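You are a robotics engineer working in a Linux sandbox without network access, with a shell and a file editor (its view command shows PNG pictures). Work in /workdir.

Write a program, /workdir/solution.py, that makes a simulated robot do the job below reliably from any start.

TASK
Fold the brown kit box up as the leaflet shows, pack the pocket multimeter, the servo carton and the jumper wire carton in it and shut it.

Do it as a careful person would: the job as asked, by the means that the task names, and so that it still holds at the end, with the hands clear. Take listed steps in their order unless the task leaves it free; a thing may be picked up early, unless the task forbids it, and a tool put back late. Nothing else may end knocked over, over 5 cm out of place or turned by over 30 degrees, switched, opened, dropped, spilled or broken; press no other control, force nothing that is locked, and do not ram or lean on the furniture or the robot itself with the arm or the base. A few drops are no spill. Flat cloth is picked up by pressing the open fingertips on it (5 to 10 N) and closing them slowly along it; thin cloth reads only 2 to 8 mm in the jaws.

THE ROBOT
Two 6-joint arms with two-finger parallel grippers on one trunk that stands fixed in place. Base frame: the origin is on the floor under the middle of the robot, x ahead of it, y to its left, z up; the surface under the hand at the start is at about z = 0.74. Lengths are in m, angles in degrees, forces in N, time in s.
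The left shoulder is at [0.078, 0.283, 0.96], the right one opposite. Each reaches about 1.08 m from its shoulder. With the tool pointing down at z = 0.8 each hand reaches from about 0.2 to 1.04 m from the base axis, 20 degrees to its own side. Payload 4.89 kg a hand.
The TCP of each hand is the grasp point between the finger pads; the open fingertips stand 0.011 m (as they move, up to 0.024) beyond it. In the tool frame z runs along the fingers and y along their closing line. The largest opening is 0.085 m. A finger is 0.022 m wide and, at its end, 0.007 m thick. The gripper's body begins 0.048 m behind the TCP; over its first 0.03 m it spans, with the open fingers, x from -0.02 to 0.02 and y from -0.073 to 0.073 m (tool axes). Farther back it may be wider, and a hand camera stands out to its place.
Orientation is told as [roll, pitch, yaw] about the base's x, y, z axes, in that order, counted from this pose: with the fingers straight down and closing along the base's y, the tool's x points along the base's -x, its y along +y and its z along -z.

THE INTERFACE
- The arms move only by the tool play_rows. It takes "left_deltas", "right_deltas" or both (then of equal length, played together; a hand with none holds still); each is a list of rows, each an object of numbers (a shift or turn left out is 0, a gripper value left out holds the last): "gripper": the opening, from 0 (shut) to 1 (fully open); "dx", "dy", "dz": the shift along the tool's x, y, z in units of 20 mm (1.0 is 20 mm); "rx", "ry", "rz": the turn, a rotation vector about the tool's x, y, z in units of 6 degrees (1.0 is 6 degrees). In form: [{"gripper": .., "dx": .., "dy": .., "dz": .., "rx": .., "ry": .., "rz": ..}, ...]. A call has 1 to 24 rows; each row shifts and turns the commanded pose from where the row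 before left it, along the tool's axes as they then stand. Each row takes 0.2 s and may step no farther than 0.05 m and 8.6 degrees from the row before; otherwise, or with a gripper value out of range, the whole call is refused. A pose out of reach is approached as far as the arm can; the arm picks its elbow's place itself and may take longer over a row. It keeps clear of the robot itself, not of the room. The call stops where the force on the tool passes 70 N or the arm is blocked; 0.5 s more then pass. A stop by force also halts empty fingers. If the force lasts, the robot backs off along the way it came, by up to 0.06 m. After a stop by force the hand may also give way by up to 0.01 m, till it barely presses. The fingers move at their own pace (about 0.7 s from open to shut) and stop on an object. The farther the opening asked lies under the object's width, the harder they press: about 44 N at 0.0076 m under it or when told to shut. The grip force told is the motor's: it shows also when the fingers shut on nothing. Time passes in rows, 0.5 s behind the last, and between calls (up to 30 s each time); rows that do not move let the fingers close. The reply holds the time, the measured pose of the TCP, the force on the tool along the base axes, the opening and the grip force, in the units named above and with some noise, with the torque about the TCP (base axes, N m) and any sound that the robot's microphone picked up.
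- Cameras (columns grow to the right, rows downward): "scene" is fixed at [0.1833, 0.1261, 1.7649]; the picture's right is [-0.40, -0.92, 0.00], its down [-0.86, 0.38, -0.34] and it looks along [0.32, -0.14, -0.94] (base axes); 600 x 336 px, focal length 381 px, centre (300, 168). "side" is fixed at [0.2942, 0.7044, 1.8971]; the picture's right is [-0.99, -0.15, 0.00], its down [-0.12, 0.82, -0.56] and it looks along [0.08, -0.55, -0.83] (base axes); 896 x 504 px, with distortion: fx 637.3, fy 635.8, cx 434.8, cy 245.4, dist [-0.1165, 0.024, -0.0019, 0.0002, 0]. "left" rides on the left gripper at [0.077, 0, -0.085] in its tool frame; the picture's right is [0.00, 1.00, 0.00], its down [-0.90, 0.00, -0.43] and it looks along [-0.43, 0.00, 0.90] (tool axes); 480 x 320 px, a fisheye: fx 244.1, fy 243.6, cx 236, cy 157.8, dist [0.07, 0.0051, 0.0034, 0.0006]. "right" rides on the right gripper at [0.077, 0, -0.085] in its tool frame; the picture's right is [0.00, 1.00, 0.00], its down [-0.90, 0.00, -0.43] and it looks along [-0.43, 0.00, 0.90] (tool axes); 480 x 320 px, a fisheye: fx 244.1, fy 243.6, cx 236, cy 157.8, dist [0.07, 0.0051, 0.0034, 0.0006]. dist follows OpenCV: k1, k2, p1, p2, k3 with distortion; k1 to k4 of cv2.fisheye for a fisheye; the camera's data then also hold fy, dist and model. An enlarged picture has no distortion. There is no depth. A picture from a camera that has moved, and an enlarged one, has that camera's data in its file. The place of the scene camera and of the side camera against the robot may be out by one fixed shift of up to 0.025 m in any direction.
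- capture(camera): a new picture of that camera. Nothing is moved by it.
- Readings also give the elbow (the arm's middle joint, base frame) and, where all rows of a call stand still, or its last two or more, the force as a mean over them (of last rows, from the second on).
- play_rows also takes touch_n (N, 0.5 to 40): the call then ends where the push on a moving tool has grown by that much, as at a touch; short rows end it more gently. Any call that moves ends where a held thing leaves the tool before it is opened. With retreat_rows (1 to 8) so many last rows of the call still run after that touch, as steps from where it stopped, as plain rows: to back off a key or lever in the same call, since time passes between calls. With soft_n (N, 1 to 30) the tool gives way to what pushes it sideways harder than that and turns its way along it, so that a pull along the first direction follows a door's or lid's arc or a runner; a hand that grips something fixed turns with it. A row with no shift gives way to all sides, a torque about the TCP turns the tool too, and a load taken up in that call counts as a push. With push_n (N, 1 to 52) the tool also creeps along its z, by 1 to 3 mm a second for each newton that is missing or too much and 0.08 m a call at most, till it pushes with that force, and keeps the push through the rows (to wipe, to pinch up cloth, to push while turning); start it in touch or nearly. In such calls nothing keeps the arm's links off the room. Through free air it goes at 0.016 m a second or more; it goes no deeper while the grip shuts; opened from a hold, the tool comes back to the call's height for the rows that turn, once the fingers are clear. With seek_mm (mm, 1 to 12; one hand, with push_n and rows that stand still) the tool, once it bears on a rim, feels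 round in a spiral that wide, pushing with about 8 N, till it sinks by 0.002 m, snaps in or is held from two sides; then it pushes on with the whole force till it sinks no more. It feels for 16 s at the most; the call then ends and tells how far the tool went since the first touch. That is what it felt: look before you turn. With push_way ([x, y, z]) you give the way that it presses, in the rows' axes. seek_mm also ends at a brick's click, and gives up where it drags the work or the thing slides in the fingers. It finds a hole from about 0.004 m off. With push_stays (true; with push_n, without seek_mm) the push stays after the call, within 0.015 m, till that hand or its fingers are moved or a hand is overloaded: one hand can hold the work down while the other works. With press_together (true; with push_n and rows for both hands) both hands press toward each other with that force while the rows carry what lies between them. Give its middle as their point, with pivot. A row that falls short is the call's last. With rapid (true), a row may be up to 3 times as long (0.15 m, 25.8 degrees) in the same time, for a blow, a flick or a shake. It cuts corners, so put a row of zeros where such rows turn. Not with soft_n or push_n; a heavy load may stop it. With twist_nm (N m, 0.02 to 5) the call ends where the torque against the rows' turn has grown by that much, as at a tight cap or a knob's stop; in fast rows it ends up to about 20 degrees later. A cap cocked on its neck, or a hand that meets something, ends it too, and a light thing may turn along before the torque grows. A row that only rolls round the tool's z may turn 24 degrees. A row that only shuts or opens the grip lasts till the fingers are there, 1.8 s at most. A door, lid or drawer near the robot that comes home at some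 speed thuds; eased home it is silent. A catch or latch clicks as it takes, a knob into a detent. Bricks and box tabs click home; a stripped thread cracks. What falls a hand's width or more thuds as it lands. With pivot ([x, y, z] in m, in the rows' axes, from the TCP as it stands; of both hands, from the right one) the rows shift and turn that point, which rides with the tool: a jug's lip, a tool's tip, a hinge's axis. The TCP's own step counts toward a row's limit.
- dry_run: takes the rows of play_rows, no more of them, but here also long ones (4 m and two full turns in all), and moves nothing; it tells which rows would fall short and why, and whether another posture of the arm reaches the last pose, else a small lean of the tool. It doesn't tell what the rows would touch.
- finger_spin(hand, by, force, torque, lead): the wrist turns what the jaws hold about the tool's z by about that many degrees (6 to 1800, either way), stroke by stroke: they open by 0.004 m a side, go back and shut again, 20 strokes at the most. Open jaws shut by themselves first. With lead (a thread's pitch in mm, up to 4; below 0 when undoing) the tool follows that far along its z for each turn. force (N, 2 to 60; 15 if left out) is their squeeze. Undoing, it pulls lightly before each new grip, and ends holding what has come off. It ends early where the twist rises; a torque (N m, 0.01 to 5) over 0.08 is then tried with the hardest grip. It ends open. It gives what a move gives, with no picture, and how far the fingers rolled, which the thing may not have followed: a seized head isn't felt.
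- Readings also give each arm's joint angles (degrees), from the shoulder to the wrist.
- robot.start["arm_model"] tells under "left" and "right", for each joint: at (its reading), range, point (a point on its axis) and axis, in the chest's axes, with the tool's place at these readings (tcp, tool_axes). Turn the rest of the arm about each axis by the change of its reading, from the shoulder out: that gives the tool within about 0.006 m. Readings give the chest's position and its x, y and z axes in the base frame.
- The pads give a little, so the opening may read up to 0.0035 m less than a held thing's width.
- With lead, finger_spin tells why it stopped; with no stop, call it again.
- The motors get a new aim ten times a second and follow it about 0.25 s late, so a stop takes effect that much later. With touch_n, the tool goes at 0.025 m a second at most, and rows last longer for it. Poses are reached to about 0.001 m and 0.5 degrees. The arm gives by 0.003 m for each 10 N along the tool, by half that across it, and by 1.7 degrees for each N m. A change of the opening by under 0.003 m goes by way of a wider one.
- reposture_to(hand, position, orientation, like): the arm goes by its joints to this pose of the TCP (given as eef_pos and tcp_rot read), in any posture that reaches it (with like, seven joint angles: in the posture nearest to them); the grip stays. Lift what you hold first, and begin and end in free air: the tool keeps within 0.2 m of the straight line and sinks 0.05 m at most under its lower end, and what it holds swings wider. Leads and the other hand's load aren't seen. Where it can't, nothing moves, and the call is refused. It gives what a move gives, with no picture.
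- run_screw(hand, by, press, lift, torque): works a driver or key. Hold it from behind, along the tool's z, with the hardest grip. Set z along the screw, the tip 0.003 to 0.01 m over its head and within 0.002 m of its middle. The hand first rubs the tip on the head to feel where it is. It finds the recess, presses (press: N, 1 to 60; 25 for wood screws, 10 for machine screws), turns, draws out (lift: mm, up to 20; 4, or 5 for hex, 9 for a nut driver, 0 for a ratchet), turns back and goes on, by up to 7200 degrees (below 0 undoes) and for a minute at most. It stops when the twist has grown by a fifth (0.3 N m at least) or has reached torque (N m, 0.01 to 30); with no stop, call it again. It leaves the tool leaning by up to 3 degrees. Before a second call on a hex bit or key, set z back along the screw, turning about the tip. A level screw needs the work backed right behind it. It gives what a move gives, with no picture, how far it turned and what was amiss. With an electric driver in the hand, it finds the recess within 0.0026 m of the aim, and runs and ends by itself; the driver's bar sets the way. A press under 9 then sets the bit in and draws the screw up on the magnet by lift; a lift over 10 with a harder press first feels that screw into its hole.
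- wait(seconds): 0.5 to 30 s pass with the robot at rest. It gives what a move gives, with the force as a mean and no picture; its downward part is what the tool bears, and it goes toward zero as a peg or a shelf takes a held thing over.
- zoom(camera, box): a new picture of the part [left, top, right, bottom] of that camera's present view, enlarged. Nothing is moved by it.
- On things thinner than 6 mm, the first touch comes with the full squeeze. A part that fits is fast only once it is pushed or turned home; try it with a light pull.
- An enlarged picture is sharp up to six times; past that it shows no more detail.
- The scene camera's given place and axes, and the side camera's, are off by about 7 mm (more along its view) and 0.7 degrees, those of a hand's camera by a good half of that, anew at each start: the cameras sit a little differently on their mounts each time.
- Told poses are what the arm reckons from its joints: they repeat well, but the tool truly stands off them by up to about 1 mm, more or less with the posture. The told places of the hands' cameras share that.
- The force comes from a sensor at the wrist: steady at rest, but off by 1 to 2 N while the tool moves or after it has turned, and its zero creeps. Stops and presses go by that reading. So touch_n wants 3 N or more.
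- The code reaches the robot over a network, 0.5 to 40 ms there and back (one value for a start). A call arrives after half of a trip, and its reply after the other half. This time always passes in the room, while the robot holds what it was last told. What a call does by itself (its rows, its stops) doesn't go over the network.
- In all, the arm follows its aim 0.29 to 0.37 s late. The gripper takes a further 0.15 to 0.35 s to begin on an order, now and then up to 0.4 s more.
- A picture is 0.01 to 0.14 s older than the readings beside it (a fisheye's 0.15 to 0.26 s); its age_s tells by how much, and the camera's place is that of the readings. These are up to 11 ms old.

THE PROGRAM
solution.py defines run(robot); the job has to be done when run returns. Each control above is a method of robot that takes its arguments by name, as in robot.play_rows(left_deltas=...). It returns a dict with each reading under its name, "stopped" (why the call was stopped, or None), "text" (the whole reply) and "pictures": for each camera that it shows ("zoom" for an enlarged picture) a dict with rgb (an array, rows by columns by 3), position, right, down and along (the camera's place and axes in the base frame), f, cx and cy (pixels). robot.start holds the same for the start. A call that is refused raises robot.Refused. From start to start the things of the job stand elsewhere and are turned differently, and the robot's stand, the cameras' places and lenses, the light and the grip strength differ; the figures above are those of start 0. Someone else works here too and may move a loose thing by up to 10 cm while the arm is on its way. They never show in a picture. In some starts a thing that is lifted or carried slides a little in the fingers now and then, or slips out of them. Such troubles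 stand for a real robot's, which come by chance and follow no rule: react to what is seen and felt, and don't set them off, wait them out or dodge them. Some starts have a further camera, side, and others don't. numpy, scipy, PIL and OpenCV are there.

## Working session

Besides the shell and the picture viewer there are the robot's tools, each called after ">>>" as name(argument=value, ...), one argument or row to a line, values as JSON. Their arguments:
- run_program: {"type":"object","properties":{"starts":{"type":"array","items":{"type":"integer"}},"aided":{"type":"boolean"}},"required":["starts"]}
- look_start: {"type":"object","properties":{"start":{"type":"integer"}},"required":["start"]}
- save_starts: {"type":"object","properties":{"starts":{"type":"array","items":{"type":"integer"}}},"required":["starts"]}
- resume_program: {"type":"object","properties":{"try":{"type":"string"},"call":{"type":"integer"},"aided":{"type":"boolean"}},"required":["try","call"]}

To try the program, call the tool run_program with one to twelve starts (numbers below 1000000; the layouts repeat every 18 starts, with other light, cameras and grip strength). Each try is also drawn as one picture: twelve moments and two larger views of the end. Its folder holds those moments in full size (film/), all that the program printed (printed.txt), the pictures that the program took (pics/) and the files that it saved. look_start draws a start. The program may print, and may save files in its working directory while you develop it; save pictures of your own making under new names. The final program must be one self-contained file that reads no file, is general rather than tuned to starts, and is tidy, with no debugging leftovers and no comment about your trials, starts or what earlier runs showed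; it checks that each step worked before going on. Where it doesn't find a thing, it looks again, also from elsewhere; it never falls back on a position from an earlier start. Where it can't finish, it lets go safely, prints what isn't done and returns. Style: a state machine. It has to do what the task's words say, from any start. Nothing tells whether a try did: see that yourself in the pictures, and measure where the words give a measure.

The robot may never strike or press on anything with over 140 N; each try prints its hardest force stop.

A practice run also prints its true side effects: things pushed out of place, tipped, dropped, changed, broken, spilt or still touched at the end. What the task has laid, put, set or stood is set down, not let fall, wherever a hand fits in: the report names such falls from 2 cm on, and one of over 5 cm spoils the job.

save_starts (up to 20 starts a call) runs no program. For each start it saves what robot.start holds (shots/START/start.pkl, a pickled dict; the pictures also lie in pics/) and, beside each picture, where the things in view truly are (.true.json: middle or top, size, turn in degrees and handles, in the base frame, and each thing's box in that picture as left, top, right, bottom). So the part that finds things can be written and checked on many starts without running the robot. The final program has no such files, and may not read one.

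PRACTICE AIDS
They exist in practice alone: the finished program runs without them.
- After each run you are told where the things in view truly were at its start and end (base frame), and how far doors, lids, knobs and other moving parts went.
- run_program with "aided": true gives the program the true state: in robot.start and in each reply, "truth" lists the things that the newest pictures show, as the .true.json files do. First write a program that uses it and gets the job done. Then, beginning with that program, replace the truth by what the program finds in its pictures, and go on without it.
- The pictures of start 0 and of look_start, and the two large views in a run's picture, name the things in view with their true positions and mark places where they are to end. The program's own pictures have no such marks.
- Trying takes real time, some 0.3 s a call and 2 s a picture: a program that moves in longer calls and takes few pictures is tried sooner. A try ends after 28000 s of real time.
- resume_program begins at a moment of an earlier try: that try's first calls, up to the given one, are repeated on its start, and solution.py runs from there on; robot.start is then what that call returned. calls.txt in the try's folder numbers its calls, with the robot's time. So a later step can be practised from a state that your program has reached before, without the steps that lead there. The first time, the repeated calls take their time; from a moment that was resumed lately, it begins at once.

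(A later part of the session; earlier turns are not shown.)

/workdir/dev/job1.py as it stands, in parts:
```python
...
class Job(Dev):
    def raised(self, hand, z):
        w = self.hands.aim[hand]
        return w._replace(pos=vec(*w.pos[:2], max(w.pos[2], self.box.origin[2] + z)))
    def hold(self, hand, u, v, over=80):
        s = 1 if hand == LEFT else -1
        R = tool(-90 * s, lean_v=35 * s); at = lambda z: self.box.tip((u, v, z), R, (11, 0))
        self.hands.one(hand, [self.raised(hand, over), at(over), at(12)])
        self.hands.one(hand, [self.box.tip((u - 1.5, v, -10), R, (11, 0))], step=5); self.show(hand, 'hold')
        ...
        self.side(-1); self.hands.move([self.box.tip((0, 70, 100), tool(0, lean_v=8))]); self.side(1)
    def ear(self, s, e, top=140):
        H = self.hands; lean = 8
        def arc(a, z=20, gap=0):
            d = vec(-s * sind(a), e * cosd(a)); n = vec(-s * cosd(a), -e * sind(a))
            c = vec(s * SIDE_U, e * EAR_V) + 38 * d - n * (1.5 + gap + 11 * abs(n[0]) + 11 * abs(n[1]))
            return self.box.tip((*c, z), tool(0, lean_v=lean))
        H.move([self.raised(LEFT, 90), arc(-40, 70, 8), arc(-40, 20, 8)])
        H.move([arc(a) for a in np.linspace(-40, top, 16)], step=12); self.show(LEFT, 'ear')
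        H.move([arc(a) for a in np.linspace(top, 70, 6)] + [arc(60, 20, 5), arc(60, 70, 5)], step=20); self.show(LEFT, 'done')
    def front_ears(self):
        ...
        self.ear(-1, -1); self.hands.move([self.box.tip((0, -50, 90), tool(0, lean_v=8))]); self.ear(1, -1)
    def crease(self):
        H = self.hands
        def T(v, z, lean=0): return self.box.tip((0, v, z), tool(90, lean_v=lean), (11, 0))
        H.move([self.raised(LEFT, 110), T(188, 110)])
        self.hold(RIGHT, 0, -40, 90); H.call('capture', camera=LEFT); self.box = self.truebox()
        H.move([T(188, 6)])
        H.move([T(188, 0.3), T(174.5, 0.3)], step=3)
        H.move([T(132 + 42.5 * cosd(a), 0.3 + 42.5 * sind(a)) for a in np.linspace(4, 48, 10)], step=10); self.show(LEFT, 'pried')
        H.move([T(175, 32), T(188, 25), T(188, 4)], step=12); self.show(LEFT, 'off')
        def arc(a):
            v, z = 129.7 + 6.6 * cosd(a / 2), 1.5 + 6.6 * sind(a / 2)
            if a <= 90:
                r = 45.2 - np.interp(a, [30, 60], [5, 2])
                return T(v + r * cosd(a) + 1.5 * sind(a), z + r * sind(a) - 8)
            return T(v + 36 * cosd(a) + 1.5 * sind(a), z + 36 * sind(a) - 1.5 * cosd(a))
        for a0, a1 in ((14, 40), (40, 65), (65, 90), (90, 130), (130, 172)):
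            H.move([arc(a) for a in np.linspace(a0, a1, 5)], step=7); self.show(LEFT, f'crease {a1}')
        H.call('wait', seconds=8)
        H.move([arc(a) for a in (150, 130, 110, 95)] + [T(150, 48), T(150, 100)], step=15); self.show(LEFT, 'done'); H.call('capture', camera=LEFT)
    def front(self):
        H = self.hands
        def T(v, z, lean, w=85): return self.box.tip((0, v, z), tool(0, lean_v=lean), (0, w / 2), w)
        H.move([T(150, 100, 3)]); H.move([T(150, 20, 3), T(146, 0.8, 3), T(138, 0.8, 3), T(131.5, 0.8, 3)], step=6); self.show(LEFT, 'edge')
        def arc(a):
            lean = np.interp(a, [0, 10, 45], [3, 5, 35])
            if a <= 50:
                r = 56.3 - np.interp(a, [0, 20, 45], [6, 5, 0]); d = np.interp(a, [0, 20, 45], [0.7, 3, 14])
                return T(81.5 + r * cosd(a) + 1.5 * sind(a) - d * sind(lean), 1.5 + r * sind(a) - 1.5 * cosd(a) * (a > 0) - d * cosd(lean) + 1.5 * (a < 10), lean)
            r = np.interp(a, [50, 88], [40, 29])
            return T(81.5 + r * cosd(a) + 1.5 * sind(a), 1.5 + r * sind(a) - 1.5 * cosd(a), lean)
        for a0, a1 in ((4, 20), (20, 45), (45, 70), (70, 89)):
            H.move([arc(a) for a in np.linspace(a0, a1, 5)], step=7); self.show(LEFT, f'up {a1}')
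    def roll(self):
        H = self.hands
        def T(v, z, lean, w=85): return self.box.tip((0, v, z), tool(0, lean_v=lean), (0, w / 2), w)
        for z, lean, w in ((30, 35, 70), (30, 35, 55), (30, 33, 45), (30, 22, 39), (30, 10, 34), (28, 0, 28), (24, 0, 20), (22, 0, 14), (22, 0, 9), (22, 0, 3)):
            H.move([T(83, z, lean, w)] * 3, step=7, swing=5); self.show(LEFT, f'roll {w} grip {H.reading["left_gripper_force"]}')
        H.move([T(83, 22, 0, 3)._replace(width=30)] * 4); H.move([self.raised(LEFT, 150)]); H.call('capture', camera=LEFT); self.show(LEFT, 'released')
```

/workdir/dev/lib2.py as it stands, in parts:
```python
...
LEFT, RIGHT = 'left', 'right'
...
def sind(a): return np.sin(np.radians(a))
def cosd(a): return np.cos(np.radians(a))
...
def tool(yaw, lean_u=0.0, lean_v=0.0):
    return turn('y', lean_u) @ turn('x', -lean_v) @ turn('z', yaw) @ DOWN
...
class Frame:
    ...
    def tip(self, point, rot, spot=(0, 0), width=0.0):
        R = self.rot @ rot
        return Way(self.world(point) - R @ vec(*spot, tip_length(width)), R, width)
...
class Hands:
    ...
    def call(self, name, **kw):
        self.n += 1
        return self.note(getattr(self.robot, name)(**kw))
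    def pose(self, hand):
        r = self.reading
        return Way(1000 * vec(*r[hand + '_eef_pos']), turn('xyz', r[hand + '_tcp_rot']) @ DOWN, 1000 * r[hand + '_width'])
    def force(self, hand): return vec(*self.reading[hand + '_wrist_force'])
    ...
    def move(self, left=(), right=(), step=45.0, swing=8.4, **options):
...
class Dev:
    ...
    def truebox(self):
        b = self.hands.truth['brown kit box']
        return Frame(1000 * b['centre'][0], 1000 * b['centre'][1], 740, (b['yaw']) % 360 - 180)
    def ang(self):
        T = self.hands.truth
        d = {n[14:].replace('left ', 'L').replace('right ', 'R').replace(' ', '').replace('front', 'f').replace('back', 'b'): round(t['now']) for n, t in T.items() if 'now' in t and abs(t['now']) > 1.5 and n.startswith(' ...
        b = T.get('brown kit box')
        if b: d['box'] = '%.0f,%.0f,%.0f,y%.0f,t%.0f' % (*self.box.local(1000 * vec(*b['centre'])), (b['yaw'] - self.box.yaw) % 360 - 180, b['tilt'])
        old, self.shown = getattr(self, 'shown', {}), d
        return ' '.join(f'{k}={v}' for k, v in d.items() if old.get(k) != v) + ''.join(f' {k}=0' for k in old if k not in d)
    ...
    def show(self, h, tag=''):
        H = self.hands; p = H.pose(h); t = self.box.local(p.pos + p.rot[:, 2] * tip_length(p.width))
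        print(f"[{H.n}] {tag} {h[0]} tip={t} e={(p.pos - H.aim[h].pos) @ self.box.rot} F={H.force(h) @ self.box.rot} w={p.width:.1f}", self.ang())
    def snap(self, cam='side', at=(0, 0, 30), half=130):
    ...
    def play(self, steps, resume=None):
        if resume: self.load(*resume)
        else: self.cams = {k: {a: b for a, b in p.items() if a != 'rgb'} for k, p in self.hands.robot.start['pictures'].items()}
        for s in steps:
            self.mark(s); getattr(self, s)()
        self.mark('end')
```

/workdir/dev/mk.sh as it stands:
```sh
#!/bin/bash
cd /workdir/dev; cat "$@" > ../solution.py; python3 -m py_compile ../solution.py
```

>>> resume_program(
  try="019_start0",
  call=59,
  aided=true,
)

```text
start 0: the program ran to its end; ended at 188 s after 19 calls; force stops 1, the hardest at 74 N; side effects: homebox roll is still touched; homebox inner is still touched; picture: runs/020_start0/film.png
truly, at the start (base frame, m): brown kit box middle [0.416, -0.117, 0.741], turned 162.0 degrees; pocket multimeter middle [0.303, 0.266, 0.748], turned -105.0 degrees; brown kit box inside top [0.416, -0.118, 0.743], turned 162.0 degrees; servo carton middle [0.414, 0.177, 0.75], turned 75.0 degrees; jumper wire carton middle [0.548, 0.143, 0.748], turned -132.0 degrees; box leaflet middle [0.729, -0.027, 0.873], turned -87.0 degrees; brown kit box left back ear middle [0.504, -0.255, 0.741], turned to 0.0 degrees (shut 90.0, open 0.0); wiring chart middle [0.747, 0.585, 0.915], turned -90.0 degrees; brown kit box left side middle [0.536, -0.154, 0.741], turned to 0.0 degrees (shut 90.0, open 0.0); yellow patch plug middle [0.45, 0.328, 0.746], turned -90.0 degrees; yellow patch plug middle [0.45, 0.418, 0.746], turned -90.0 degrees; blue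 patch plug middle [0.45, 0.473, 0.746], turned -90.0 degrees; brown kit box left lid wing middle [0.463, -0.351, 0.741], turned to 0.0 degrees (shut 90.0, open 0.0); brown kit box left front ear middle [0.568, -0.052, 0.741], turned to -0.0 degrees (shut 90.0, open 0.0); yellow patch lead middle [0.349, 0.373, 0.743]; blue patch plug middle [0.45, 0.563, 0.746], turned -90.0 degrees
truly, at the end (base frame, m): brown kit box middle [0.42, -0.149, 0.753], turned 175.0 degrees; pocket multimeter middle [0.303, 0.266, 0.748], turned -105.0 degrees; brown kit box inside top [0.42, -0.151, 0.754], turned 175.0 degrees; servo carton middle [0.414, 0.177, 0.75], turned 75.0 degrees; jumper wire carton middle [0.548, 0.143, 0.748], turned -132.0 degrees; brown kit box inner wall middle [0.426, -0.071, 0.814], turned to 111.3 degrees (shut 90.0, open 0.0); brown kit box wall top middle [0.428, -0.049, 0.811], turned to 1.5 degrees (shut 90.0, open 0.0); brown kit box front wall middle [0.428, -0.059, 0.786], turned to 60.0 degrees (shut 90.0, open 0.0); brown kit box back wall middle [0.411, -0.254, 0.743], turned to 6.6 degrees (shut 90.0, open 0.0); brown kit box left front ear middle [0.501, -0.079, 0.79], turned to 85.0 degrees (shut 90.0, open 0.0); brown kit box right front ear middle [0.352, -0.066, 0.789], turned to 85.1 degrees (shut 90.0, open 0.0); brown kit box right back ear middle [0.334, -0.231, 0.767], turned to 71.9 degrees (shut 90.0, open 0.0); brown kit box left back ear middle [0.49, -0.245, 0.769], turned to 71.4 degrees (shut 90.0, open 0.0); brown kit box right side middle [0.316, -0.143, 0.776], turned to 85.1 degrees (shut 90.0, open 0.0); brown kit box left side middle [0.523, -0.161, 0.778], turned to 85.0 degrees (shut 90.0, open 0.0); brown kit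 box lid middle [0.402, -0.354, 0.742], turned to 0.6 degrees (shut 90.0, open 0.0)
truly, parts that move: brown kit box left back ear turns from 90 (shut) to 0 (open) degrees: 0 at the start, -56.2 to 140.3 on the way, 71.4 at the end; brown kit box left side turns from 90 (shut) to 0 (open) degrees: 0 at the start, 0 to 153.9 on the way, 85 at the end; brown kit box left lid wing turns from 90 (shut) to 0 (open) degrees: 0 at the start, 0 to 0.4 on the way, 0.4 at the end; brown kit box left front ear turns from 90 (shut) to 0 (open) degrees: -0 at the start, -56.2 to 134.8 on the way, 85 at the end; brown kit box inner wall turns from 90 (shut) to 0 (open) degrees: 0 at the start, 0 to 154.9 on the way, 111.3 at the end; brown kit box lid turns from 90 (shut) to 0 (open) degrees: 0 at the start, -0.3 to 0.6 on the way, 0.6 at the end; brown kit box wall top turns from 90 (shut) to 0 (open) degrees: -0 at the start, -4.1 to 13.7 on the way, 1.5 at the end; brown kit box front wall turns from 90 (shut) to 0 (open) degrees: -0 at the start, -0.2 to 80.2 on the way, 60 at the end
.2  1.9] e=[ 2.   4.  -1.1] F=[ 0.  10.5  1. ] w=85.0 
[62] up 20 l tip=[ 1.5 92.  23.6] e=[ 1.4  3.7 -1.3] F=[ 0.3  8.3 -2.2] w=85.4 fwall=14
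[63] up 45 l tip=[ 1.9 88.  55.7] e=[1.8 8.1 2.6] F=[-2.8 20.8  7.9] w=85.4 Lside=81 Lfear=73 innerwall=94 walltop=3 fwall=34 Rfear=71 Rside=80 box=0,-2,1,y0,t0
[64] up 70 l tip=[ 1.7 62.4 56.5] e=[ 1.6  2.5 -0.9] F=[-1.   6.4 -1.1] w=85.0 Lside=78 Lfear=82 innerwall=93 fwall=62 Rfear=81 Rside=76 walltop=0
[65] up 89 l tip=[ 1.3 51.3 54.1] e=[ 1.3  2.6 -0.6] F=[-0.8  7.7  1.1] w=85.0 Lfear=86 innerwall=92 fwall=77 Rfear=86
== roll call=65 t=168.9
[66] roll 70 grip 2.4 l tip=[ 1.4 56.8 48.9] e=[ 1.3  2.2 -1.3] F=[-1.6  4.6 -0.9] w=71.0 innerwall=91 fwall=78 Rside=78
[67] roll 55 grip 2.0 l tip=[ 1.4 62.2 44.9] e=[ 1.3  1.6 -0.9] F=[-1.6  5.6 -0.9] w=55.4 Lfear=87 fwall=80 Rfear=87
[68] roll 45 grip 24.6 l tip=[ 1.4 67.2 41.6] e=[ 1.4  2.4 -1.3] F=[-2.7  5.3  0.3] w=50.7 Lfear=85 innerwall=100 walltop=-2 fwall=74 Rfear=85
[69] roll 39 grip 25.7 l tip=[ 1.2 68.5 37.8] e=[ 1.1  3.  -0.2] F=[-0.4  7.4  2.1] w=45.6 Lside=83 Lfear=87 innerwall=112 walltop=-4 Rfear=87 Rside=83
[70] roll 34 grip 43.3 l tip=[ 1.5 67.9 33.6] e=[ 1.5  1.3 -0.5] F=[-3.1  2.5  0.6] w=44.1 Lside=87 Lfear=88 innerwall=118 fwall=77 Rfear=88 Rside=87 walltop=0
[71] roll 28 grip 42.1 l tip=[ 1.3 69.1 30.4] e=[1.4 0.3 0.8] F=[-0.8 -2.1  3.4] w=43.7 Lside=90 Lfear=89 innerwall=122 walltop=2 fwall=79 Rfear=89 Rside=90 box=0,-1,1,y0,t0
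[72] roll 20 grip 41.3 l tip=[ 1.5 69.3 29.8] e=[ 1.5 -3.4  3.8] F=[ -1.2 -12.    9.2] w=43.7 fwall=80
[73] roll 14 grip 39.7 l tip=[ 1.7 69.3 29.3] e=[ 1.7 -6.1  5.2] F=[ -0.2 -17.8  10.5] w=43.3 innerwall=123 box=0,0,1,y0,t0
[74] roll 9 grip 38.2 l tip=[ 1.7 71.2 29. ] e=[ 1.6 -6.7  5. ] F=[ -2.5 -21.1   9.3] w=42.9 box=1,1,1,y0,t0
[75] roll 3 grip 39.1 l tip=[ 1.7 73.  28.9] e=[ 1.6 -7.9  5.1] F=[ -1.2 -26.5   9.2] w=42.9 box=1,3,1,y0,t0
DESYNC 76 left 9.7 [ 1.1 -0.7 -0.1]
   NOTE 77 ['stopped in row 3 (right hand): the force on the tool passed its limit at 74 N (the readings are from after the stop); the commanded pose is now the measured one']
STOP 77 ['left'] stopped in row 3 (right hand): the force on the tool passed its limit at 74 N (the readings are from after the stop); the commanded pose is now the measured one
[78] released l tip=[ 0.  74.2 66.1] e=[0. 0. 0.] F=[-0.3  0.3 -0.3] w=47.2 Lbear=71 Lside=85 Lfear=85 innerwall=111 fwall=60 bwall=7 Rfear=85 Rside=85 box=-0,-5,13,y1,t7 walltop=0
== end call=78 t=188.3
```

```bash
cd /workdir/dev; python3 - <<'EOF'
s=open('job1.py').read()
s=s.replace("def ear(self, s, e, top=140):","def ear(self, s, e, top=170):").replace("def arc(a, z=20, gap=0):","def arc(a, z=12, gap=0):").replace("arc(-40, 20, 8)","arc(-40, 12, 8)").replace("arc(60, 20, 5)","arc(60, 12, 5)").replace("H = self.hands; lean = 8","H = self.hands; lean = 4")
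a=s.index("    def crease(self)")
s=s[:a]+'''    def front(self):
        H = self.hands
        def T(v, z, lean=0): return self.box.tip((0, v, z), tool(90, lean_v=lean), (11, 0))
        H.move([self.raised(LEFT, 110), T(188, 110)])
        self.hold(RIGHT, 0, -40, 90); H.call('capture', camera=LEFT); self.box = self.truebox()
        H.move([T(188, 6)])
        H.move([T(188, 0.3), T(174.5, 0.3)], step=3)
        H.move([T(132 + 42.5 * cosd(a), 0.3 + 42.5 * sind(a)) for a in np.linspace(4, 42, 9)], step=10); self.show(LEFT, 'pried')
        H.move([T(175, 30), T(188, 25), T(188, 2.5, 5)], step=12); self.show(LEFT, 'off')
        def arc(a):
            lean = np.interp(a, [5, 25], [5, 35]); r = np.interp(a, [5, 25, 60, 90], [95, 96, 97, 97]); d = np.interp(a, [5, 25], [6, 10])
            return T(81.5 + r * cosd(a) + 1.5 * sind(a) - d * sind(lean), r * sind(a) - d * cosd(lean), lean)
        for a0, a1 in ((5, 25), (25, 60), (60, 90)):
            H.move([arc(a) for a in np.linspace(a0, a1, 7)], step=10); self.show(LEFT, f'up {a1}')
        def inner(b):
            r = 36; v, z = 81.5 - 6.6 * sind(b / 2), 49.7 + 6.6 * cosd(b / 2)
            return T(v - r * sind(b) + 1.5 * cosd(b), z + r * cosd(b) + 1.5 * sind(b), np.interp(b, [30, 100], [35, 5]))
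        for b0, b1 in ((0, 30), (30, 55), (55, 80), (80, 105)):
            H.move([inner(b) for b in np.linspace(b0, b1, 4)], step=10); self.show(LEFT, f'bend {b1}')
        H.call('wait', seconds=6); self.show(LEFT, 'held')
        H.move([inner(b) for b in (90, 70, 50, 30)] + [T(110, 110, 35)], step=15); self.show(LEFT, 'released')
    def roll(self):
        H = self.hands
        def T(v, z, lean, w=85): return self.box.tip((0, v, z), tool(0, lean_v=lean), (0, w / 2), w)
        H.move([T(135, 100, 45), T(130, 40, 48), T(112, 27, 48)]); self.show(LEFT, 'near')
        H.move([T(95, 31, 48), T(80, 32, 48)], step=6); self.show(LEFT, 'stop')
        for z, lean, w in ((32, 48, 60), (32, 46, 50), (32, 36, 44), (31, 22, 39), (30, 10, 34), (28, 0, 28), (24, 0, 20), (22, 0, 14), (22, 0, 9), (22, 0, 3)):
            H.move([T(80 + max(0, 20 - w) / 4, z, lean, w)] * 2, step=7, swing=5); self.show(LEFT, f'roll {w} grip {H.reading["left_gripper_force"]}')
            if H.pose(LEFT).width > w + 8: break
        w = H.aim[LEFT]; H.move([w._replace(width=70)] * 5); H.move([self.raised(LEFT, 150)]); H.call('capture', camera=LEFT); self.show(LEFT, 'released')
'''
open('job1.py','w').write(s)
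s=open('lib2.py').read()
s=s.replace('''print(f"[{H.n}] {tag} {h[0]} tip={t} e={(p.pos - H.aim[h].pos) @ self.box.rot} F={H.force(h) @ self.box.rot} w={p.width:.1f}", self.ang())''',
'''f = lambda a: ','.join('%.0f' % x for x in a)
        print(f"[{H.n}] {tag} {h[0]} {f(t)} e={f((p.pos - H.aim[h].pos) @ self.box.rot)} F={f(H.force(h) @ self.box.rot)}" + (f' w={p.width:.1f}' if p.width > 0.5 else ''), self.ang())''')
open('lib2.py','w').write(s)
EOF
cat > r.py <<'EOF'
STEPS = ['front_ears', 'back_ears', 'front', 'roll']
def run(robot):
    j = Job(robot); j.play(STEPS, (19, 'front_ears'))
EOF
./mk.sh lib2.py job1.py r.py
```

```text
(no output)
```

>>> resume_program(
  try="019_start0",
  call=24,
  aided=true,
)

```text
start 0: the program ran to its end; ended at 179 s after 50 calls; force stops 0; side effects: homebox is still touched; picture: runs/021_start0/film.png
truly, at the start (base frame, m): brown kit box middle [0.416, -0.117, 0.741], turned 162.0 degrees; pocket multimeter middle [0.303, 0.266, 0.748], turned -105.0 degrees; brown kit box inside top [0.416, -0.118, 0.743], turned 162.0 degrees; servo carton middle [0.414, 0.177, 0.75], turned 75.0 degrees; jumper wire carton middle [0.548, 0.143, 0.748], turned -132.0 degrees; box leaflet middle [0.729, -0.027, 0.873], turned -87.0 degrees; brown kit box left back ear middle [0.504, -0.255, 0.741], turned to 0.0 degrees (shut 90.0, open 0.0); wiring chart middle [0.747, 0.585, 0.915], turned -90.0 degrees; brown kit box left side middle [0.536, -0.154, 0.741], turned to 0.0 degrees (shut 90.0, open 0.0); yellow patch plug middle [0.45, 0.328, 0.746], turned -90.0 degrees; yellow patch plug middle [0.45, 0.418, 0.746], turned -90.0 degrees; blue patch plug middle [0.45, 0.473, 0.746], turned -90.0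 degrees; brown kit box left lid wing middle [0.463, -0.351, 0.741], turned to 0.0 degrees (shut 90.0, open 0.0); brown kit box left front ear middle [0.568, -0.052, 0.741], turned to -0.0 degrees (shut 90.0, open 0.0); yellow patch lead middle [0.349, 0.373, 0.743]; blue patch plug middle [0.45, 0.563, 0.746], turned -90.0 degrees
truly, at the end (base frame, m): brown kit box middle [0.421, -0.142, 0.741], turned 174.0 degrees; pocket multimeter middle [0.303, 0.266, 0.748], turned -105.0 degrees; brown kit box inside top [0.421, -0.144, 0.743], turned 174.0 degrees; servo carton middle [0.414, 0.177, 0.75], turned 75.0 degrees; jumper wire carton middle [0.548, 0.143, 0.748], turned -132.0 degrees; brown kit box back wall middle [0.411, -0.248, 0.741], turned to 0.0 degrees (shut 90.0, open 0.0); brown kit box right back ear middle [0.339, -0.214, 0.765], turned to 86.6 degrees (shut 90.0, open 0.0); brown kit box left back ear middle [0.487, -0.229, 0.765], turned to 87.0 degrees (shut 90.0, open 0.0); brown kit box inner wall middle [0.43, -0.052, 0.8], turned to 34.0 degrees (shut 90.0, open 0.0); brown kit box right side middle [0.32, -0.132, 0.766], turned to 90.0 degrees (shut 90.0, open 0.0); brown kit box wall top middle [0.432, -0.033, 0.783], turned to 56.4 degrees (shut 90.0, open 0.0); brown kit box left side middle [0.522, -0.152, 0.766], turned to 90.0 degrees (shut 90.0, open 0.0); brown kit box front wall middle [0.431, -0.046, 0.76], turned to 51.8 degrees (shut 90.0, open 0.0); brown kit box left front ear middle [0.501, -0.07, 0.766], turned to 87.4 degrees (shut 90.0, open 0.0); brown kit box right front ear middle [0.357, -0.056, 0.766], turned to 87.4 degrees (shut 90.0, open 0.0); brown kit box lid middle [0.401, -0.348, 0.741], turned to -0.0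 degrees (shut 90.0, open 0.0)
truly, parts that move: brown kit box left back ear turns from 90 (shut) to 0 (open) degrees: 0 at the start, -56.2 to 168.8 on the way, 87 at the end; brown kit box left side turns from 90 (shut) to 0 (open) degrees: 0 at the start, 0 to 153.9 on the way, 90 at the end; brown kit box left lid wing turns from 90 (shut) to 0 (open) degrees: 0 at the start, 0 to 0.4 on the way, 0.4 at the end; brown kit box left front ear turns from 90 (shut) to 0 (open) degrees: -0 at the start, -56.2 to 167.4 on the way, 87.4 at the end; brown kit box inner wall turns from 90 (shut) to 0 (open) degrees: 0 at the start, 0 to 66.3 on the way, 34 at the end; brown kit box lid turns from 90 (shut) to 0 (open) degrees: 0 at the start, -0.3 to 0.1 on the way, -0 at the end; brown kit box wall top turns from 90 (shut) to 0 (open) degrees: -0 at the start, -0.2 to 98 on the way, 56.4 at the end; brown kit box front wall turns from 90 (shut) to 0 (open) degrees: -0 at the start, -0.1 to 90.7 on the way, 51.8 at the end
,2,y0,t0
[43] done l 81,-114,70 e=2,1,-0 F=-0,0,-1 Lbear=87 Lside=86 box=1,-1,1,y0,t0
== front call=43 t=116.9
[46] hold r -1,-31,9 e=1,-0,12 F=-4,-2,40 
[50] pried l 2,182,31 e=2,7,2 F=3,15,8 innerwall=24 walltop=15 box=0,-1,1,y0,t0
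[51] off l 1,201,1 e=1,2,-0 F=3,-4,-1 innerwall=7 walltop=0
[52] up 25 l 1,174,26 e=1,2,-0 F=3,-2,-3 innerwall=15 walltop=9 fwall=13
[53] up 60 l 1,136,69 e=1,1,-0 F=1,-1,-2 innerwall=16 walltop=10 fwall=48
[54] up 90 l 1,88,83 e=1,1,0 F=2,-1,-1 Lfear=89 innerwall=14 walltop=8 fwall=83 Rfear=89
[55] bend 30 l 2,74,82 e=2,2,1 F=3,-0,-0 Lfear=90 innerwall=15 walltop=10 fwall=90 Rfear=90
[56] bend 55 l 2,62,74 e=2,2,1 F=3,0,2 Lfear=92 innerwall=22 walltop=26 fwall=91 Rfear=92
[57] bend 80 l 2,54,62 e=2,1,2 F=4,-4,4 Lfear=93 innerwall=23 walltop=50 Rfear=93
[58] bend 105 l 2,52,49 e=2,0,4 F=3,-4,7 Lside=89 Lfear=92 innerwall=19 walltop=90 fwall=89 Rfear=92 Rside=89
[59] held l 2,53,48 e=2,1,3 F=3,-4,6 Lside=90 innerwall=17 walltop=93 Rside=90
[60] released l 1,120,103 e=1,1,-1 F=2,-3,-2 Lfear=87 innerwall=9 walltop=53 fwall=50 Rfear=87
== roll call=60 t=153.7
[61] near l 1,85,58 e=1,1,-1 F=-1,2,-1 w=85.0 
[62] stop l 2,54,64 e=2,2,0 F=-2,5,1 w=85.0 Lside=89 Lfear=89 fwall=86 Rfear=89 Rside=89
[63] roll 60 grip 1.8 l 1,62,54 e=1,2,0 F=-1,5,-0 w=60.8 fwall=87
[64] roll 50 grip 0.9 l 1,64,50 e=1,2,-0 F=-0,4,-2 w=50.7 innerwall=10 walltop=59
[65] roll 44 grip 0.3 l 2,64,45 e=2,2,-0 F=-1,2,0 w=44.5 Lfear=90 innerwall=11 walltop=69 fwall=90 Rfear=90
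[66] roll 39 grip 3.2 l 2,64,39 e=2,2,0 F=-2,3,1 w=40.2 Lfear=89 innerwall=15 walltop=86 fwall=87 Rfear=89
[67] roll 34 grip 1.6 l 2,65,34 e=2,2,1 F=-3,2,3 w=33.5 Lside=90 Lfear=90 innerwall=19 walltop=96 fwall=90 Rfear=90 Rside=90
   NOTE 68 ['stopped in row 3 (left hand): the held thing left the tool; the commanded pose is now the measured one']
STOP 68 ['left'] stopped in row 3 (left hand): the held thing left the tool; the commanded pose is now the measured one
[68] roll 28 grip 1.5 l 3,69,32 e=0,0,0 F=-1,-2,3 w=28.9 innerwall=35 box=1,-1,1,y0,t0
[69] roll 20 grip 5.6 l 2,71,28 e=2,1,4 F=2,4,11 w=21.5 innerwall=52 walltop=98
[70] roll 14 grip 16.9 l 2,74,25 e=2,-1,3 F=1,-1,9 w=17.9 innerwall=62 walltop=97 fwall=89 box=0,-1,1,y0,t0
[71] roll 9 grip 44.2 l 2,75,26 e=1,-2,4 F=1,-7,8 w=17.5 innerwall=66 walltop=94 box=-0,1,1,y0,t0
DESYNC 72 left 4.5 [ 0.   0.8 -0.3]
[74] released l -0,79,132 e=-0,1,-2 F=0,-0,-0 w=70.6 Lfear=87 innerwall=34 walltop=56 fwall=52 Rfear=87
== end call=74 t=178.6
```

```bash
cd /workdir/dev; python3 - <<'EOF'
s=open('job1.py').read()
s=s.replace("((32, 48, 60), (32, 46, 50), (32, 36, 44), (31, 22, 39), (30, 10, 34), (28, 0, 28), (24, 0, 20), (22, 0, 14), (22, 0, 9), (22, 0, 3))","((32, 46, 50), (31, 26, 41), (28, 8, 35), (26, 0, 29), (27, 2, 22), (28, 6, 17), (28, 10, 13), (28, 10, 9), (28, 5, 3))")
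open('job1.py','w').write(s)
EOF
cat > r.py <<'EOF'
STEPS = ['roll']
def run(robot):
    j = Job(robot); j.play(STEPS, (21, 'roll'))
EOF
./mk.sh lib2.py job1.py r.py
```

```text
(no output)
```

>>> resume_program(
  try="021_start0",
  call=60,
  aided=true,
)

```text
start 0: the program ran to its end; ended at 169 s after 8 calls; force stops 0; side effects: homebox is still touched; picture: runs/022_start0/film.png
truly, at the start (base frame, m): brown kit box middle [0.416, -0.117, 0.741], turned 162.0 degrees; pocket multimeter middle [0.303, 0.266, 0.748], turned -105.0 degrees; brown kit box inside top [0.416, -0.118, 0.743], turned 162.0 degrees; servo carton middle [0.414, 0.177, 0.75], turned 75.0 degrees; jumper wire carton middle [0.548, 0.143, 0.748], turned -132.0 degrees; box leaflet middle [0.729, -0.027, 0.873], turned -87.0 degrees; brown kit box left back ear middle [0.504, -0.255, 0.741], turned to 0.0 degrees (shut 90.0, open 0.0); wiring chart middle [0.747, 0.585, 0.915], turned -90.0 degrees; brown kit box left side middle [0.536, -0.154, 0.741], turned to 0.0 degrees (shut 90.0, open 0.0); yellow patch plug middle [0.45, 0.328, 0.746], turned -90.0 degrees; yellow patch plug middle [0.45, 0.418, 0.746], turned -90.0 degrees; blue patch plug middle [0.45, 0.473, 0.746], turned -90.0 degrees; brown kit box left lid wing middle [0.463, -0.351, 0.741], turned to 0.0 degrees (shut 90.0, open 0.0); brown kit box left front ear middle [0.568, -0.052, 0.741], turned to -0.0 degrees (shut 90.0, open 0.0); yellow patch lead middle [0.349, 0.373, 0.743]; blue patch plug middle [0.45, 0.563, 0.746], turned -90.0 degrees
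truly, at the end (base frame, m): brown kit box middle [0.421, -0.144, 0.741], turned 174.0 degrees; pocket multimeter middle [0.303, 0.266, 0.748], turned -105.0 degrees; brown kit box inside top [0.421, -0.146, 0.743], turned 174.0 degrees; servo carton middle [0.414, 0.177, 0.75], turned 75.0 degrees; jumper wire carton middle [0.548, 0.143, 0.748], turned -132.0 degrees; brown kit box back wall middle [0.411, -0.25, 0.741], turned to 0.0 degrees (shut 90.0, open 0.0); brown kit box right back ear middle [0.339, -0.216, 0.765], turned to 86.6 degrees (shut 90.0, open 0.0); brown kit box left back ear middle [0.487, -0.231, 0.765], turned to 87.0 degrees (shut 90.0, open 0.0); brown kit box inner wall middle [0.431, -0.045, 0.807], turned to 8.8 degrees (shut 90.0, open 0.0); brown kit box right side middle [0.32, -0.134, 0.766], turned to 90.1 degrees (shut 90.0, open 0.0); brown kit box left side middle [0.522, -0.155, 0.766], turned to 90.1 degrees (shut 90.0, open 0.0); brown kit box wall top middle [0.432, -0.034, 0.782], turned to 54.0 degrees (shut 90.0, open 0.0); brown kit box front wall middle [0.431, -0.048, 0.76], turned to 51.3 degrees (shut 90.0, open 0.0); brown kit box right front ear middle [0.357, -0.058, 0.765], turned to 87.4 degrees (shut 90.0, open 0.0); brown kit box left front ear middle [0.501, -0.073, 0.765], turned to 87.4 degrees (shut 90.0, open 0.0); brown kit box lid middle [0.401, -0.35, 0.741], turned to -0.0 degrees (shut 90.0, open 0.0)
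truly, parts that move: brown kit box left back ear turns from 90 (shut) to 0 (open) degrees: 0 at the start, -29.3 to 168.8 on the way, 87 at the end; brown kit box left side turns from 90 (shut) to 0 (open) degrees: 0 at the start, 0 to 91.2 on the way, 90.1 at the end; brown kit box left lid wing turns from 90 (shut) to 0 (open) degrees: 0 at the start, 0 to 0.4 on the way, 0.4 at the end; brown kit box left front ear turns from 90 (shut) to 0 (open) degrees: -0 at the start, -29.3 to 167.4 on the way, 87.4 at the end; brown kit box back wall turns from 90 (shut) to 0 (open) degrees: 0.2 at the start, -0.1 to 0.3 on the way, 0 at the end; brown kit box right side turns from 90 (shut) to 0 (open) degrees: 92 at the start, 85.5 to 92 on the way, 90.1 at the end; brown kit box front wall turns from 90 (shut) to 0 (open) degrees: 0 at the start, -0.1 to 90.7 on the way, 51.3 at the end; brown kit box right back ear turns from 90 (shut) to 0 (open) degrees: -32.3 at the start, -32.3 to 168.8 on the way, 86.6 at the end
== roll call=60 t=153.7
[61] near l 1,85,58 e=1,1,-1 F=-1,2,-1 w=85.0 
[62] stop l 2,54,64 e=2,2,-0 F=-2,5,1 w=85.0 Lside=89 Lfear=89 fwall=86 Rfear=89 Rside=89
[63] roll 50 grip 0.9 l 1,64,50 e=1,2,-0 F=-1,3,-1 w=49.9 Lfear=90 innerwall=10 walltop=58 fwall=88 Rfear=90
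[64] roll 41 grip 1.1 l 1,63,41 e=1,2,1 F=-2,2,1 w=41.7 innerwall=14 walltop=81 fwall=89
   NOTE 65 ['stopped in row 5 (left hand): the held thing left the tool; the commanded pose is now the measured one']
STOP 65 ['left'] stopped in row 5 (left hand): the held thing left the tool; the commanded pose is now the measured one
[65] roll 35 grip 3.7 l 2,64,35 e=0,0,0 F=-1,-2,2 w=43.3 Lside=90 Lfear=89 innerwall=17 walltop=94 fwall=86 Rfear=89 Rside=90
[68] released l 2,66,134 e=0,1,-1 F=-1,1,-1 w=70.6 Lfear=87 innerwall=9 walltop=54 fwall=51 Rfear=87
== end call=68 t=169.4
```

```bash
cd /workdir/dev; python3 - <<'EOF'
s=open('job1.py').read()
a=s.index("        for z, lean, w in ((32, 46"); b=s.index("        w = H.aim[LEFT]; H.move([w._replace(width=70)")
s=s[:a]+'''        for z, lean, w in ((32, 46, 50), (31, 26, 41), (28, 8, 35), (26, 0, 29), (27, 2, 22), (28, 6, 17), (28, 10, 13), (28, 10, 9), (28, 5, 3)):
            way = T(80 + max(0, 20 - w) / 4, z, lean, w)
            for k in range(3):
                if H.move([H.aim[LEFT]._replace(width=w), way, way], step=7, swing=5): break
            self.show(LEFT, f'roll {w} grip {H.reading["left_gripper_force"]}')
'''+s[b:]
open('job1.py','w').write(s)
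EOF
./mk.sh lib2.py job1.py r.py
```

```text
(no output)
```

>>> resume_program(
  try="021_start0",
  call=60,
  aided=true,
)

```text
start 0: the program ran to its end; ended at 184 s after 15 calls; force stops 0; side effects: homebox is still touched; picture: runs/023_start0/film.png
truly, at the start (base frame, m): brown kit box middle [0.416, -0.117, 0.741], turned 162.0 degrees; pocket multimeter middle [0.303, 0.266, 0.748], turned -105.0 degrees; brown kit box inside top [0.416, -0.118, 0.743], turned 162.0 degrees; servo carton middle [0.414, 0.177, 0.75], turned 75.0 degrees; jumper wire carton middle [0.548, 0.143, 0.748], turned -132.0 degrees; box leaflet middle [0.729, -0.027, 0.873], turned -87.0 degrees; brown kit box left back ear middle [0.504, -0.255, 0.741], turned to 0.0 degrees (shut 90.0, open 0.0); wiring chart middle [0.747, 0.585, 0.915], turned -90.0 degrees; brown kit box left side middle [0.536, -0.154, 0.741], turned to 0.0 degrees (shut 90.0, open 0.0); yellow patch plug middle [0.45, 0.328, 0.746], turned -90.0 degrees; yellow patch plug middle [0.45, 0.418, 0.746], turned -90.0 degrees; blue patch plug middle [0.45, 0.473, 0.746], turned -90.0 degrees; brown kit box left lid wing middle [0.463, -0.351, 0.741], turned to 0.0 degrees (shut 90.0, open 0.0); brown kit box left front ear middle [0.568, -0.052, 0.741], turned to -0.0 degrees (shut 90.0, open 0.0); yellow patch lead middle [0.349, 0.373, 0.743]; blue patch plug middle [0.45, 0.563, 0.746], turned -90.0 degrees
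truly, at the end (base frame, m): brown kit box middle [0.422, -0.137, 0.741], turned 174.0 degrees; pocket multimeter middle [0.303, 0.266, 0.748], turned -105.0 degrees; brown kit box inside top [0.422, -0.139, 0.743], turned 174.0 degrees; servo carton middle [0.414, 0.177, 0.75], turned 75.0 degrees; jumper wire carton middle [0.548, 0.143, 0.748], turned -132.0 degrees; brown kit box back wall middle [0.411, -0.242, 0.741], turned to 0.0 degrees (shut 90.0, open 0.0); brown kit box right back ear middle [0.34, -0.209, 0.765], turned to 86.5 degrees (shut 90.0, open 0.0); brown kit box left back ear middle [0.488, -0.224, 0.765], turned to 86.9 degrees (shut 90.0, open 0.0); brown kit box inner wall middle [0.431, -0.047, 0.8], turned to 34.6 degrees (shut 90.0, open 0.0); brown kit box wall top middle [0.433, -0.027, 0.782], turned to 57.0 degrees (shut 90.0, open 0.0); brown kit box right side middle [0.321, -0.127, 0.766], turned to 90.2 degrees (shut 90.0, open 0.0); brown kit box left side middle [0.523, -0.148, 0.766], turned to 90.2 degrees (shut 90.0, open 0.0); brown kit box front wall middle [0.432, -0.041, 0.76], turned to 51.3 degrees (shut 90.0, open 0.0); brown kit box left front ear middle [0.502, -0.065, 0.765], turned to 87.5 degrees (shut 90.0, open 0.0); brown kit box right front ear middle [0.358, -0.051, 0.765], turned to 87.5 degrees (shut 90.0, open 0.0); brown kit box lid middle [0.401, -0.342, 0.741], turned to -0.0 degrees (shut 90.0, open 0.0)
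truly, parts that move: brown kit box left back ear turns from 90 (shut) to 0 (open) degrees: 0 at the start, 0 to 87 on the way, 86.9 at the end; brown kit box left side turns from 90 (shut) to 0 (open) degrees: 0 at the start, 0 to 90.2 on the way, 90.2 at the end; brown kit box left lid wing turns from 90 (shut) to 0 (open) degrees: 0 at the start, 0 to 0 on the way, 0 at the end; brown kit box left front ear turns from 90 (shut) to 0 (open) degrees: -0 at the start, -0 to 89.7 on the way, 87.5 at the end; brown kit box inner wall turns from 90 (shut) to 0 (open) degrees: 9.4 at the start, 9.3 to 63.4 on the way, 34.6 at the end; brown kit box back wall turns from 90 (shut) to 0 (open) degrees: 0.2 at the start, 0 to 0.6 on the way, 0 at the end; brown kit box right back ear turns from 90 (shut) to 0 (open) degrees: 86.6 at the start, 86.5 to 86.6 on the way, 86.5 at the end; brown kit box wall top turns from 90 (shut) to 0 (open) degrees: 53 at the start, 52.8 to 97.6 on the way, 57 at the end
== roll call=60 t=153.7
[61] near l 1,85,58 e=1,1,-1 F=-1,2,-1 w=85.0 
[62] stop l 2,54,64 e=2,2,-0 F=-2,5,1 w=85.0 Lside=89 Lfear=89 fwall=86 Rfear=89 Rside=89
[63] roll 50 grip 0.6 l 1,64,49 e=1,2,-1 F=-0,3,-1 w=50.3 innerwall=11 walltop=64 fwall=82 box=1,-5,1,y0,t0
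[64] roll 41 grip 1.1 l 1,63,41 e=1,1,1 F=0,2,2 w=40.6 Lfear=90 innerwall=13 walltop=81 fwall=90 Rfear=90 box=0,-4,1,y0,t0
[65] roll 35 grip 3.6 l 1,62,32 e=1,-0,1 F=-1,-1,3 w=35.9 Lside=90 innerwall=24 walltop=97 fwall=88 Rside=90
   NOTE 66 ['stopped in row 4 (left hand): the held thing left the tool; the commanded pose is now the measured one']
STOP 66 ['left'] stopped in row 4 (left hand): the held thing left the tool; the commanded pose is now the measured one
[67] roll 29 grip 2.1 l 1,66,29 e=1,0,3 F=1,0,6 w=30.0 innerwall=38 walltop=98
[68] roll 22 grip 6.1 l 1,68,28 e=1,-1,0 F=0,-2,2 w=21.5 innerwall=52 walltop=97 Rbear=86 box=1,-5,1,y0,t0
[69] roll 17 grip 7.0 l 1,73,28 e=1,0,-1 F=-0,-2,-2 w=17.9 innerwall=59 fwall=89 box=0,-2,2,y0,t0
[70] roll 13 grip 19.2 l 1,75,28 e=1,-1,-1 F=-0,-3,-0 w=16.8 innerwall=62 box=0,0,1,y0,t0
[71] roll 9 grip 43.6 l 1,78,28 e=1,-0,-0 F=-1,-2,-2 w=16.8 innerwall=63 walltop=96 box=-0,3,2,y0,t0
[72] roll 3 grip 43.9 l 1,81,29 e=1,-1,1 F=0,-4,2 w=16.4 box=0,6,1,y0,t0
[75] released l 0,84,134 e=-0,0,-0 F=-0,1,-0 w=70.6 Lfear=88 innerwall=35 walltop=57 fwall=51 Rfear=88
== end call=75 t=184.0
```

```bash
cd /workdir/dev; python3 - <<'EOF'
s=open('job1.py').read()
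a=s.index("        for z, lean, w in ((32, 46"); b=s.index("        w = H.aim[LEFT]; H.move([w._replace(width=70)")
s=s[:a]+'''        press = H.aim[RIGHT]
        for z, lean, w in ((32, 46, 50), (31, 26, 41), (27, 8, 36), (18, 0, 36), (9, 0, 33), (9, 0, 28), (9, 4, 23), (9, 8, 18), (9, 8, 13), (9, 5, 8), (9, 0, 3)):
            way = T(80.5 + max(0, 20 - w) / 4 + max(0, 28 - z) / 12, z, lean, w)
            for k in range(3):
                if H.move([way, way], [press], step=7, swing=5): break
            self.show(LEFT, f'roll {w} grip {H.reading["left_gripper_force"]}')
            if H.pose(LEFT).width > w + 10: break
'''+s[b:]
open('job1.py','w').write(s)
EOF
./mk.sh lib2.py job1.py r.py
```

```text
(no output)
```

>>> resume_program(
  try="021_start0",
  call=60,
  aided=true,
)

```text
start 0: the program ran to its end; ended at 169 s after 8 calls; force stops 0; side effects: homebox is still touched; picture: runs/024_start0/film.png
truly, at the start (base frame, m): brown kit box middle [0.416, -0.117, 0.741], turned 162.0 degrees; pocket multimeter middle [0.303, 0.266, 0.748], turned -105.0 degrees; brown kit box inside top [0.416, -0.118, 0.743], turned 162.0 degrees; servo carton middle [0.414, 0.177, 0.75], turned 75.0 degrees; jumper wire carton middle [0.548, 0.143, 0.748], turned -132.0 degrees; box leaflet middle [0.729, -0.027, 0.873], turned -87.0 degrees; brown kit box left back ear middle [0.504, -0.255, 0.741], turned to 0.0 degrees (shut 90.0, open 0.0); wiring chart middle [0.747, 0.585, 0.915], turned -90.0 degrees; brown kit box left side middle [0.536, -0.154, 0.741], turned to 0.0 degrees (shut 90.0, open 0.0); yellow patch plug middle [0.45, 0.328, 0.746], turned -90.0 degrees; yellow patch plug middle [0.45, 0.418, 0.746], turned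 -90.0 degrees; blue patch plug middle [0.45, 0.473, 0.746], turned -90.0 degrees; brown kit box left lid wing middle [0.463, -0.351, 0.741], turned to 0.0 degrees (shut 90.0, open 0.0); brown kit box left front ear middle [0.568, -0.052, 0.741], turned to -0.0 degrees (shut 90.0, open 0.0); yellow patch lead middle [0.349, 0.373, 0.743]; blue patch plug middle [0.45, 0.563, 0.746], turned -90.0 degrees
truly, at the end (base frame, m): brown kit box middle [0.421, -0.144, 0.741], turned 174.0 degrees; pocket multimeter middle [0.303, 0.266, 0.748], turned -105.0 degrees; brown kit box inside top [0.421, -0.146, 0.743], turned 174.0 degrees; servo carton middle [0.414, 0.177, 0.75], turned 75.0 degrees; jumper wire carton middle [0.548, 0.143, 0.748], turned -132.0 degrees; brown kit box back wall middle [0.411, -0.249, 0.741], turned to 0.3 degrees (shut 90.0, open 0.0); brown kit box right back ear middle [0.339, -0.216, 0.765], turned to 86.6 degrees (shut 90.0, open 0.0); brown kit box left back ear middle [0.487, -0.231, 0.765], turned to 87.0 degrees (shut 90.0, open 0.0); brown kit box inner wall middle [0.431, -0.045, 0.807], turned to 8.6 degrees (shut 90.0, open 0.0); brown kit box right side middle [0.32, -0.134, 0.766], turned to 90.1 degrees (shut 90.0, open 0.0); brown kit box left side middle [0.522, -0.154, 0.766], turned to 90.1 degrees (shut 90.0, open 0.0); brown kit box wall top middle [0.432, -0.034, 0.782], turned to 54.9 degrees (shut 90.0, open 0.0); brown kit box front wall middle [0.431, -0.048, 0.76], turned to 51.5 degrees (shut 90.0, open 0.0); brown kit box right front ear middle [0.357, -0.058, 0.765], turned to 87.4 degrees (shut 90.0, open 0.0); brown kit box left front ear middle [0.501, -0.072, 0.765], turned to 87.4 degrees (shut 90.0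, open 0.0); brown kit box lid middle [0.401, -0.349, 0.742], turned to -0.3 degrees (shut 90.0, open 0.0)
truly, parts that move: brown kit box left back ear turns from 90 (shut) to 0 (open) degrees: 0 at the start, 0 to 87 on the way, 87 at the end; brown kit box left side turns from 90 (shut) to 0 (open) degrees: 0 at the start, 0 to 90.1 on the way, 90.1 at the end; brown kit box left lid wing turns from 90 (shut) to 0 (open) degrees: 0 at the start, 0 to 0 on the way, 0 at the end; brown kit box left front ear turns from 90 (shut) to 0 (open) degrees: -0 at the start, -0 to 89.9 on the way, 87.4 at the end; brown kit box inner wall turns from 90 (shut) to 0 (open) degrees: 9.4 at the start, 8.6 to 16.1 on the way, 8.6 at the end; brown kit box back wall turns from 90 (shut) to 0 (open) degrees: 0.2 at the start, 0.2 to 0.3 on the way, 0.3 at the end; brown kit box right back ear turns from 90 (shut) to 0 (open) degrees: 86.6 at the start, 86.6 to 86.6 on the way, 86.6 at the end; brown kit box wall top turns from 90 (shut) to 0 (open) degrees: 53 at the start, 52.8 to 95.4 on the way, 54.9 at the end
== roll call=60 t=153.7
[61] near l 1,85,58 e=1,1,-1 F=-1,2,-1 w=85.0 
[62] stop l 2,54,64 e=2,2,-0 F=-2,5,1 w=85.0 Lside=89 Lfear=89 fwall=86 Rfear=89 Rside=89
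[63] roll 50 grip 0.0 l 1,65,50 e=1,2,-0 F=-2,3,-0 w=50.3 innerwall=10 walltop=58 fwall=88
[64] roll 41 grip 0.7 l 1,64,41 e=1,2,1 F=1,1,1 w=40.6 Lfear=90 innerwall=13 walltop=80 fwall=90 Rfear=90
[65] roll 36 grip 0.5 l 1,64,32 e=1,1,0 F=0,1,2 w=51.5 Lside=90 innerwall=16 walltop=95 Rside=90
[68] released l 1,65,134 e=1,1,-0 F=0,1,-1 w=71.0 Lfear=87 innerwall=9 walltop=55 fwall=52 Rfear=87
== end call=68 t=168.6
```

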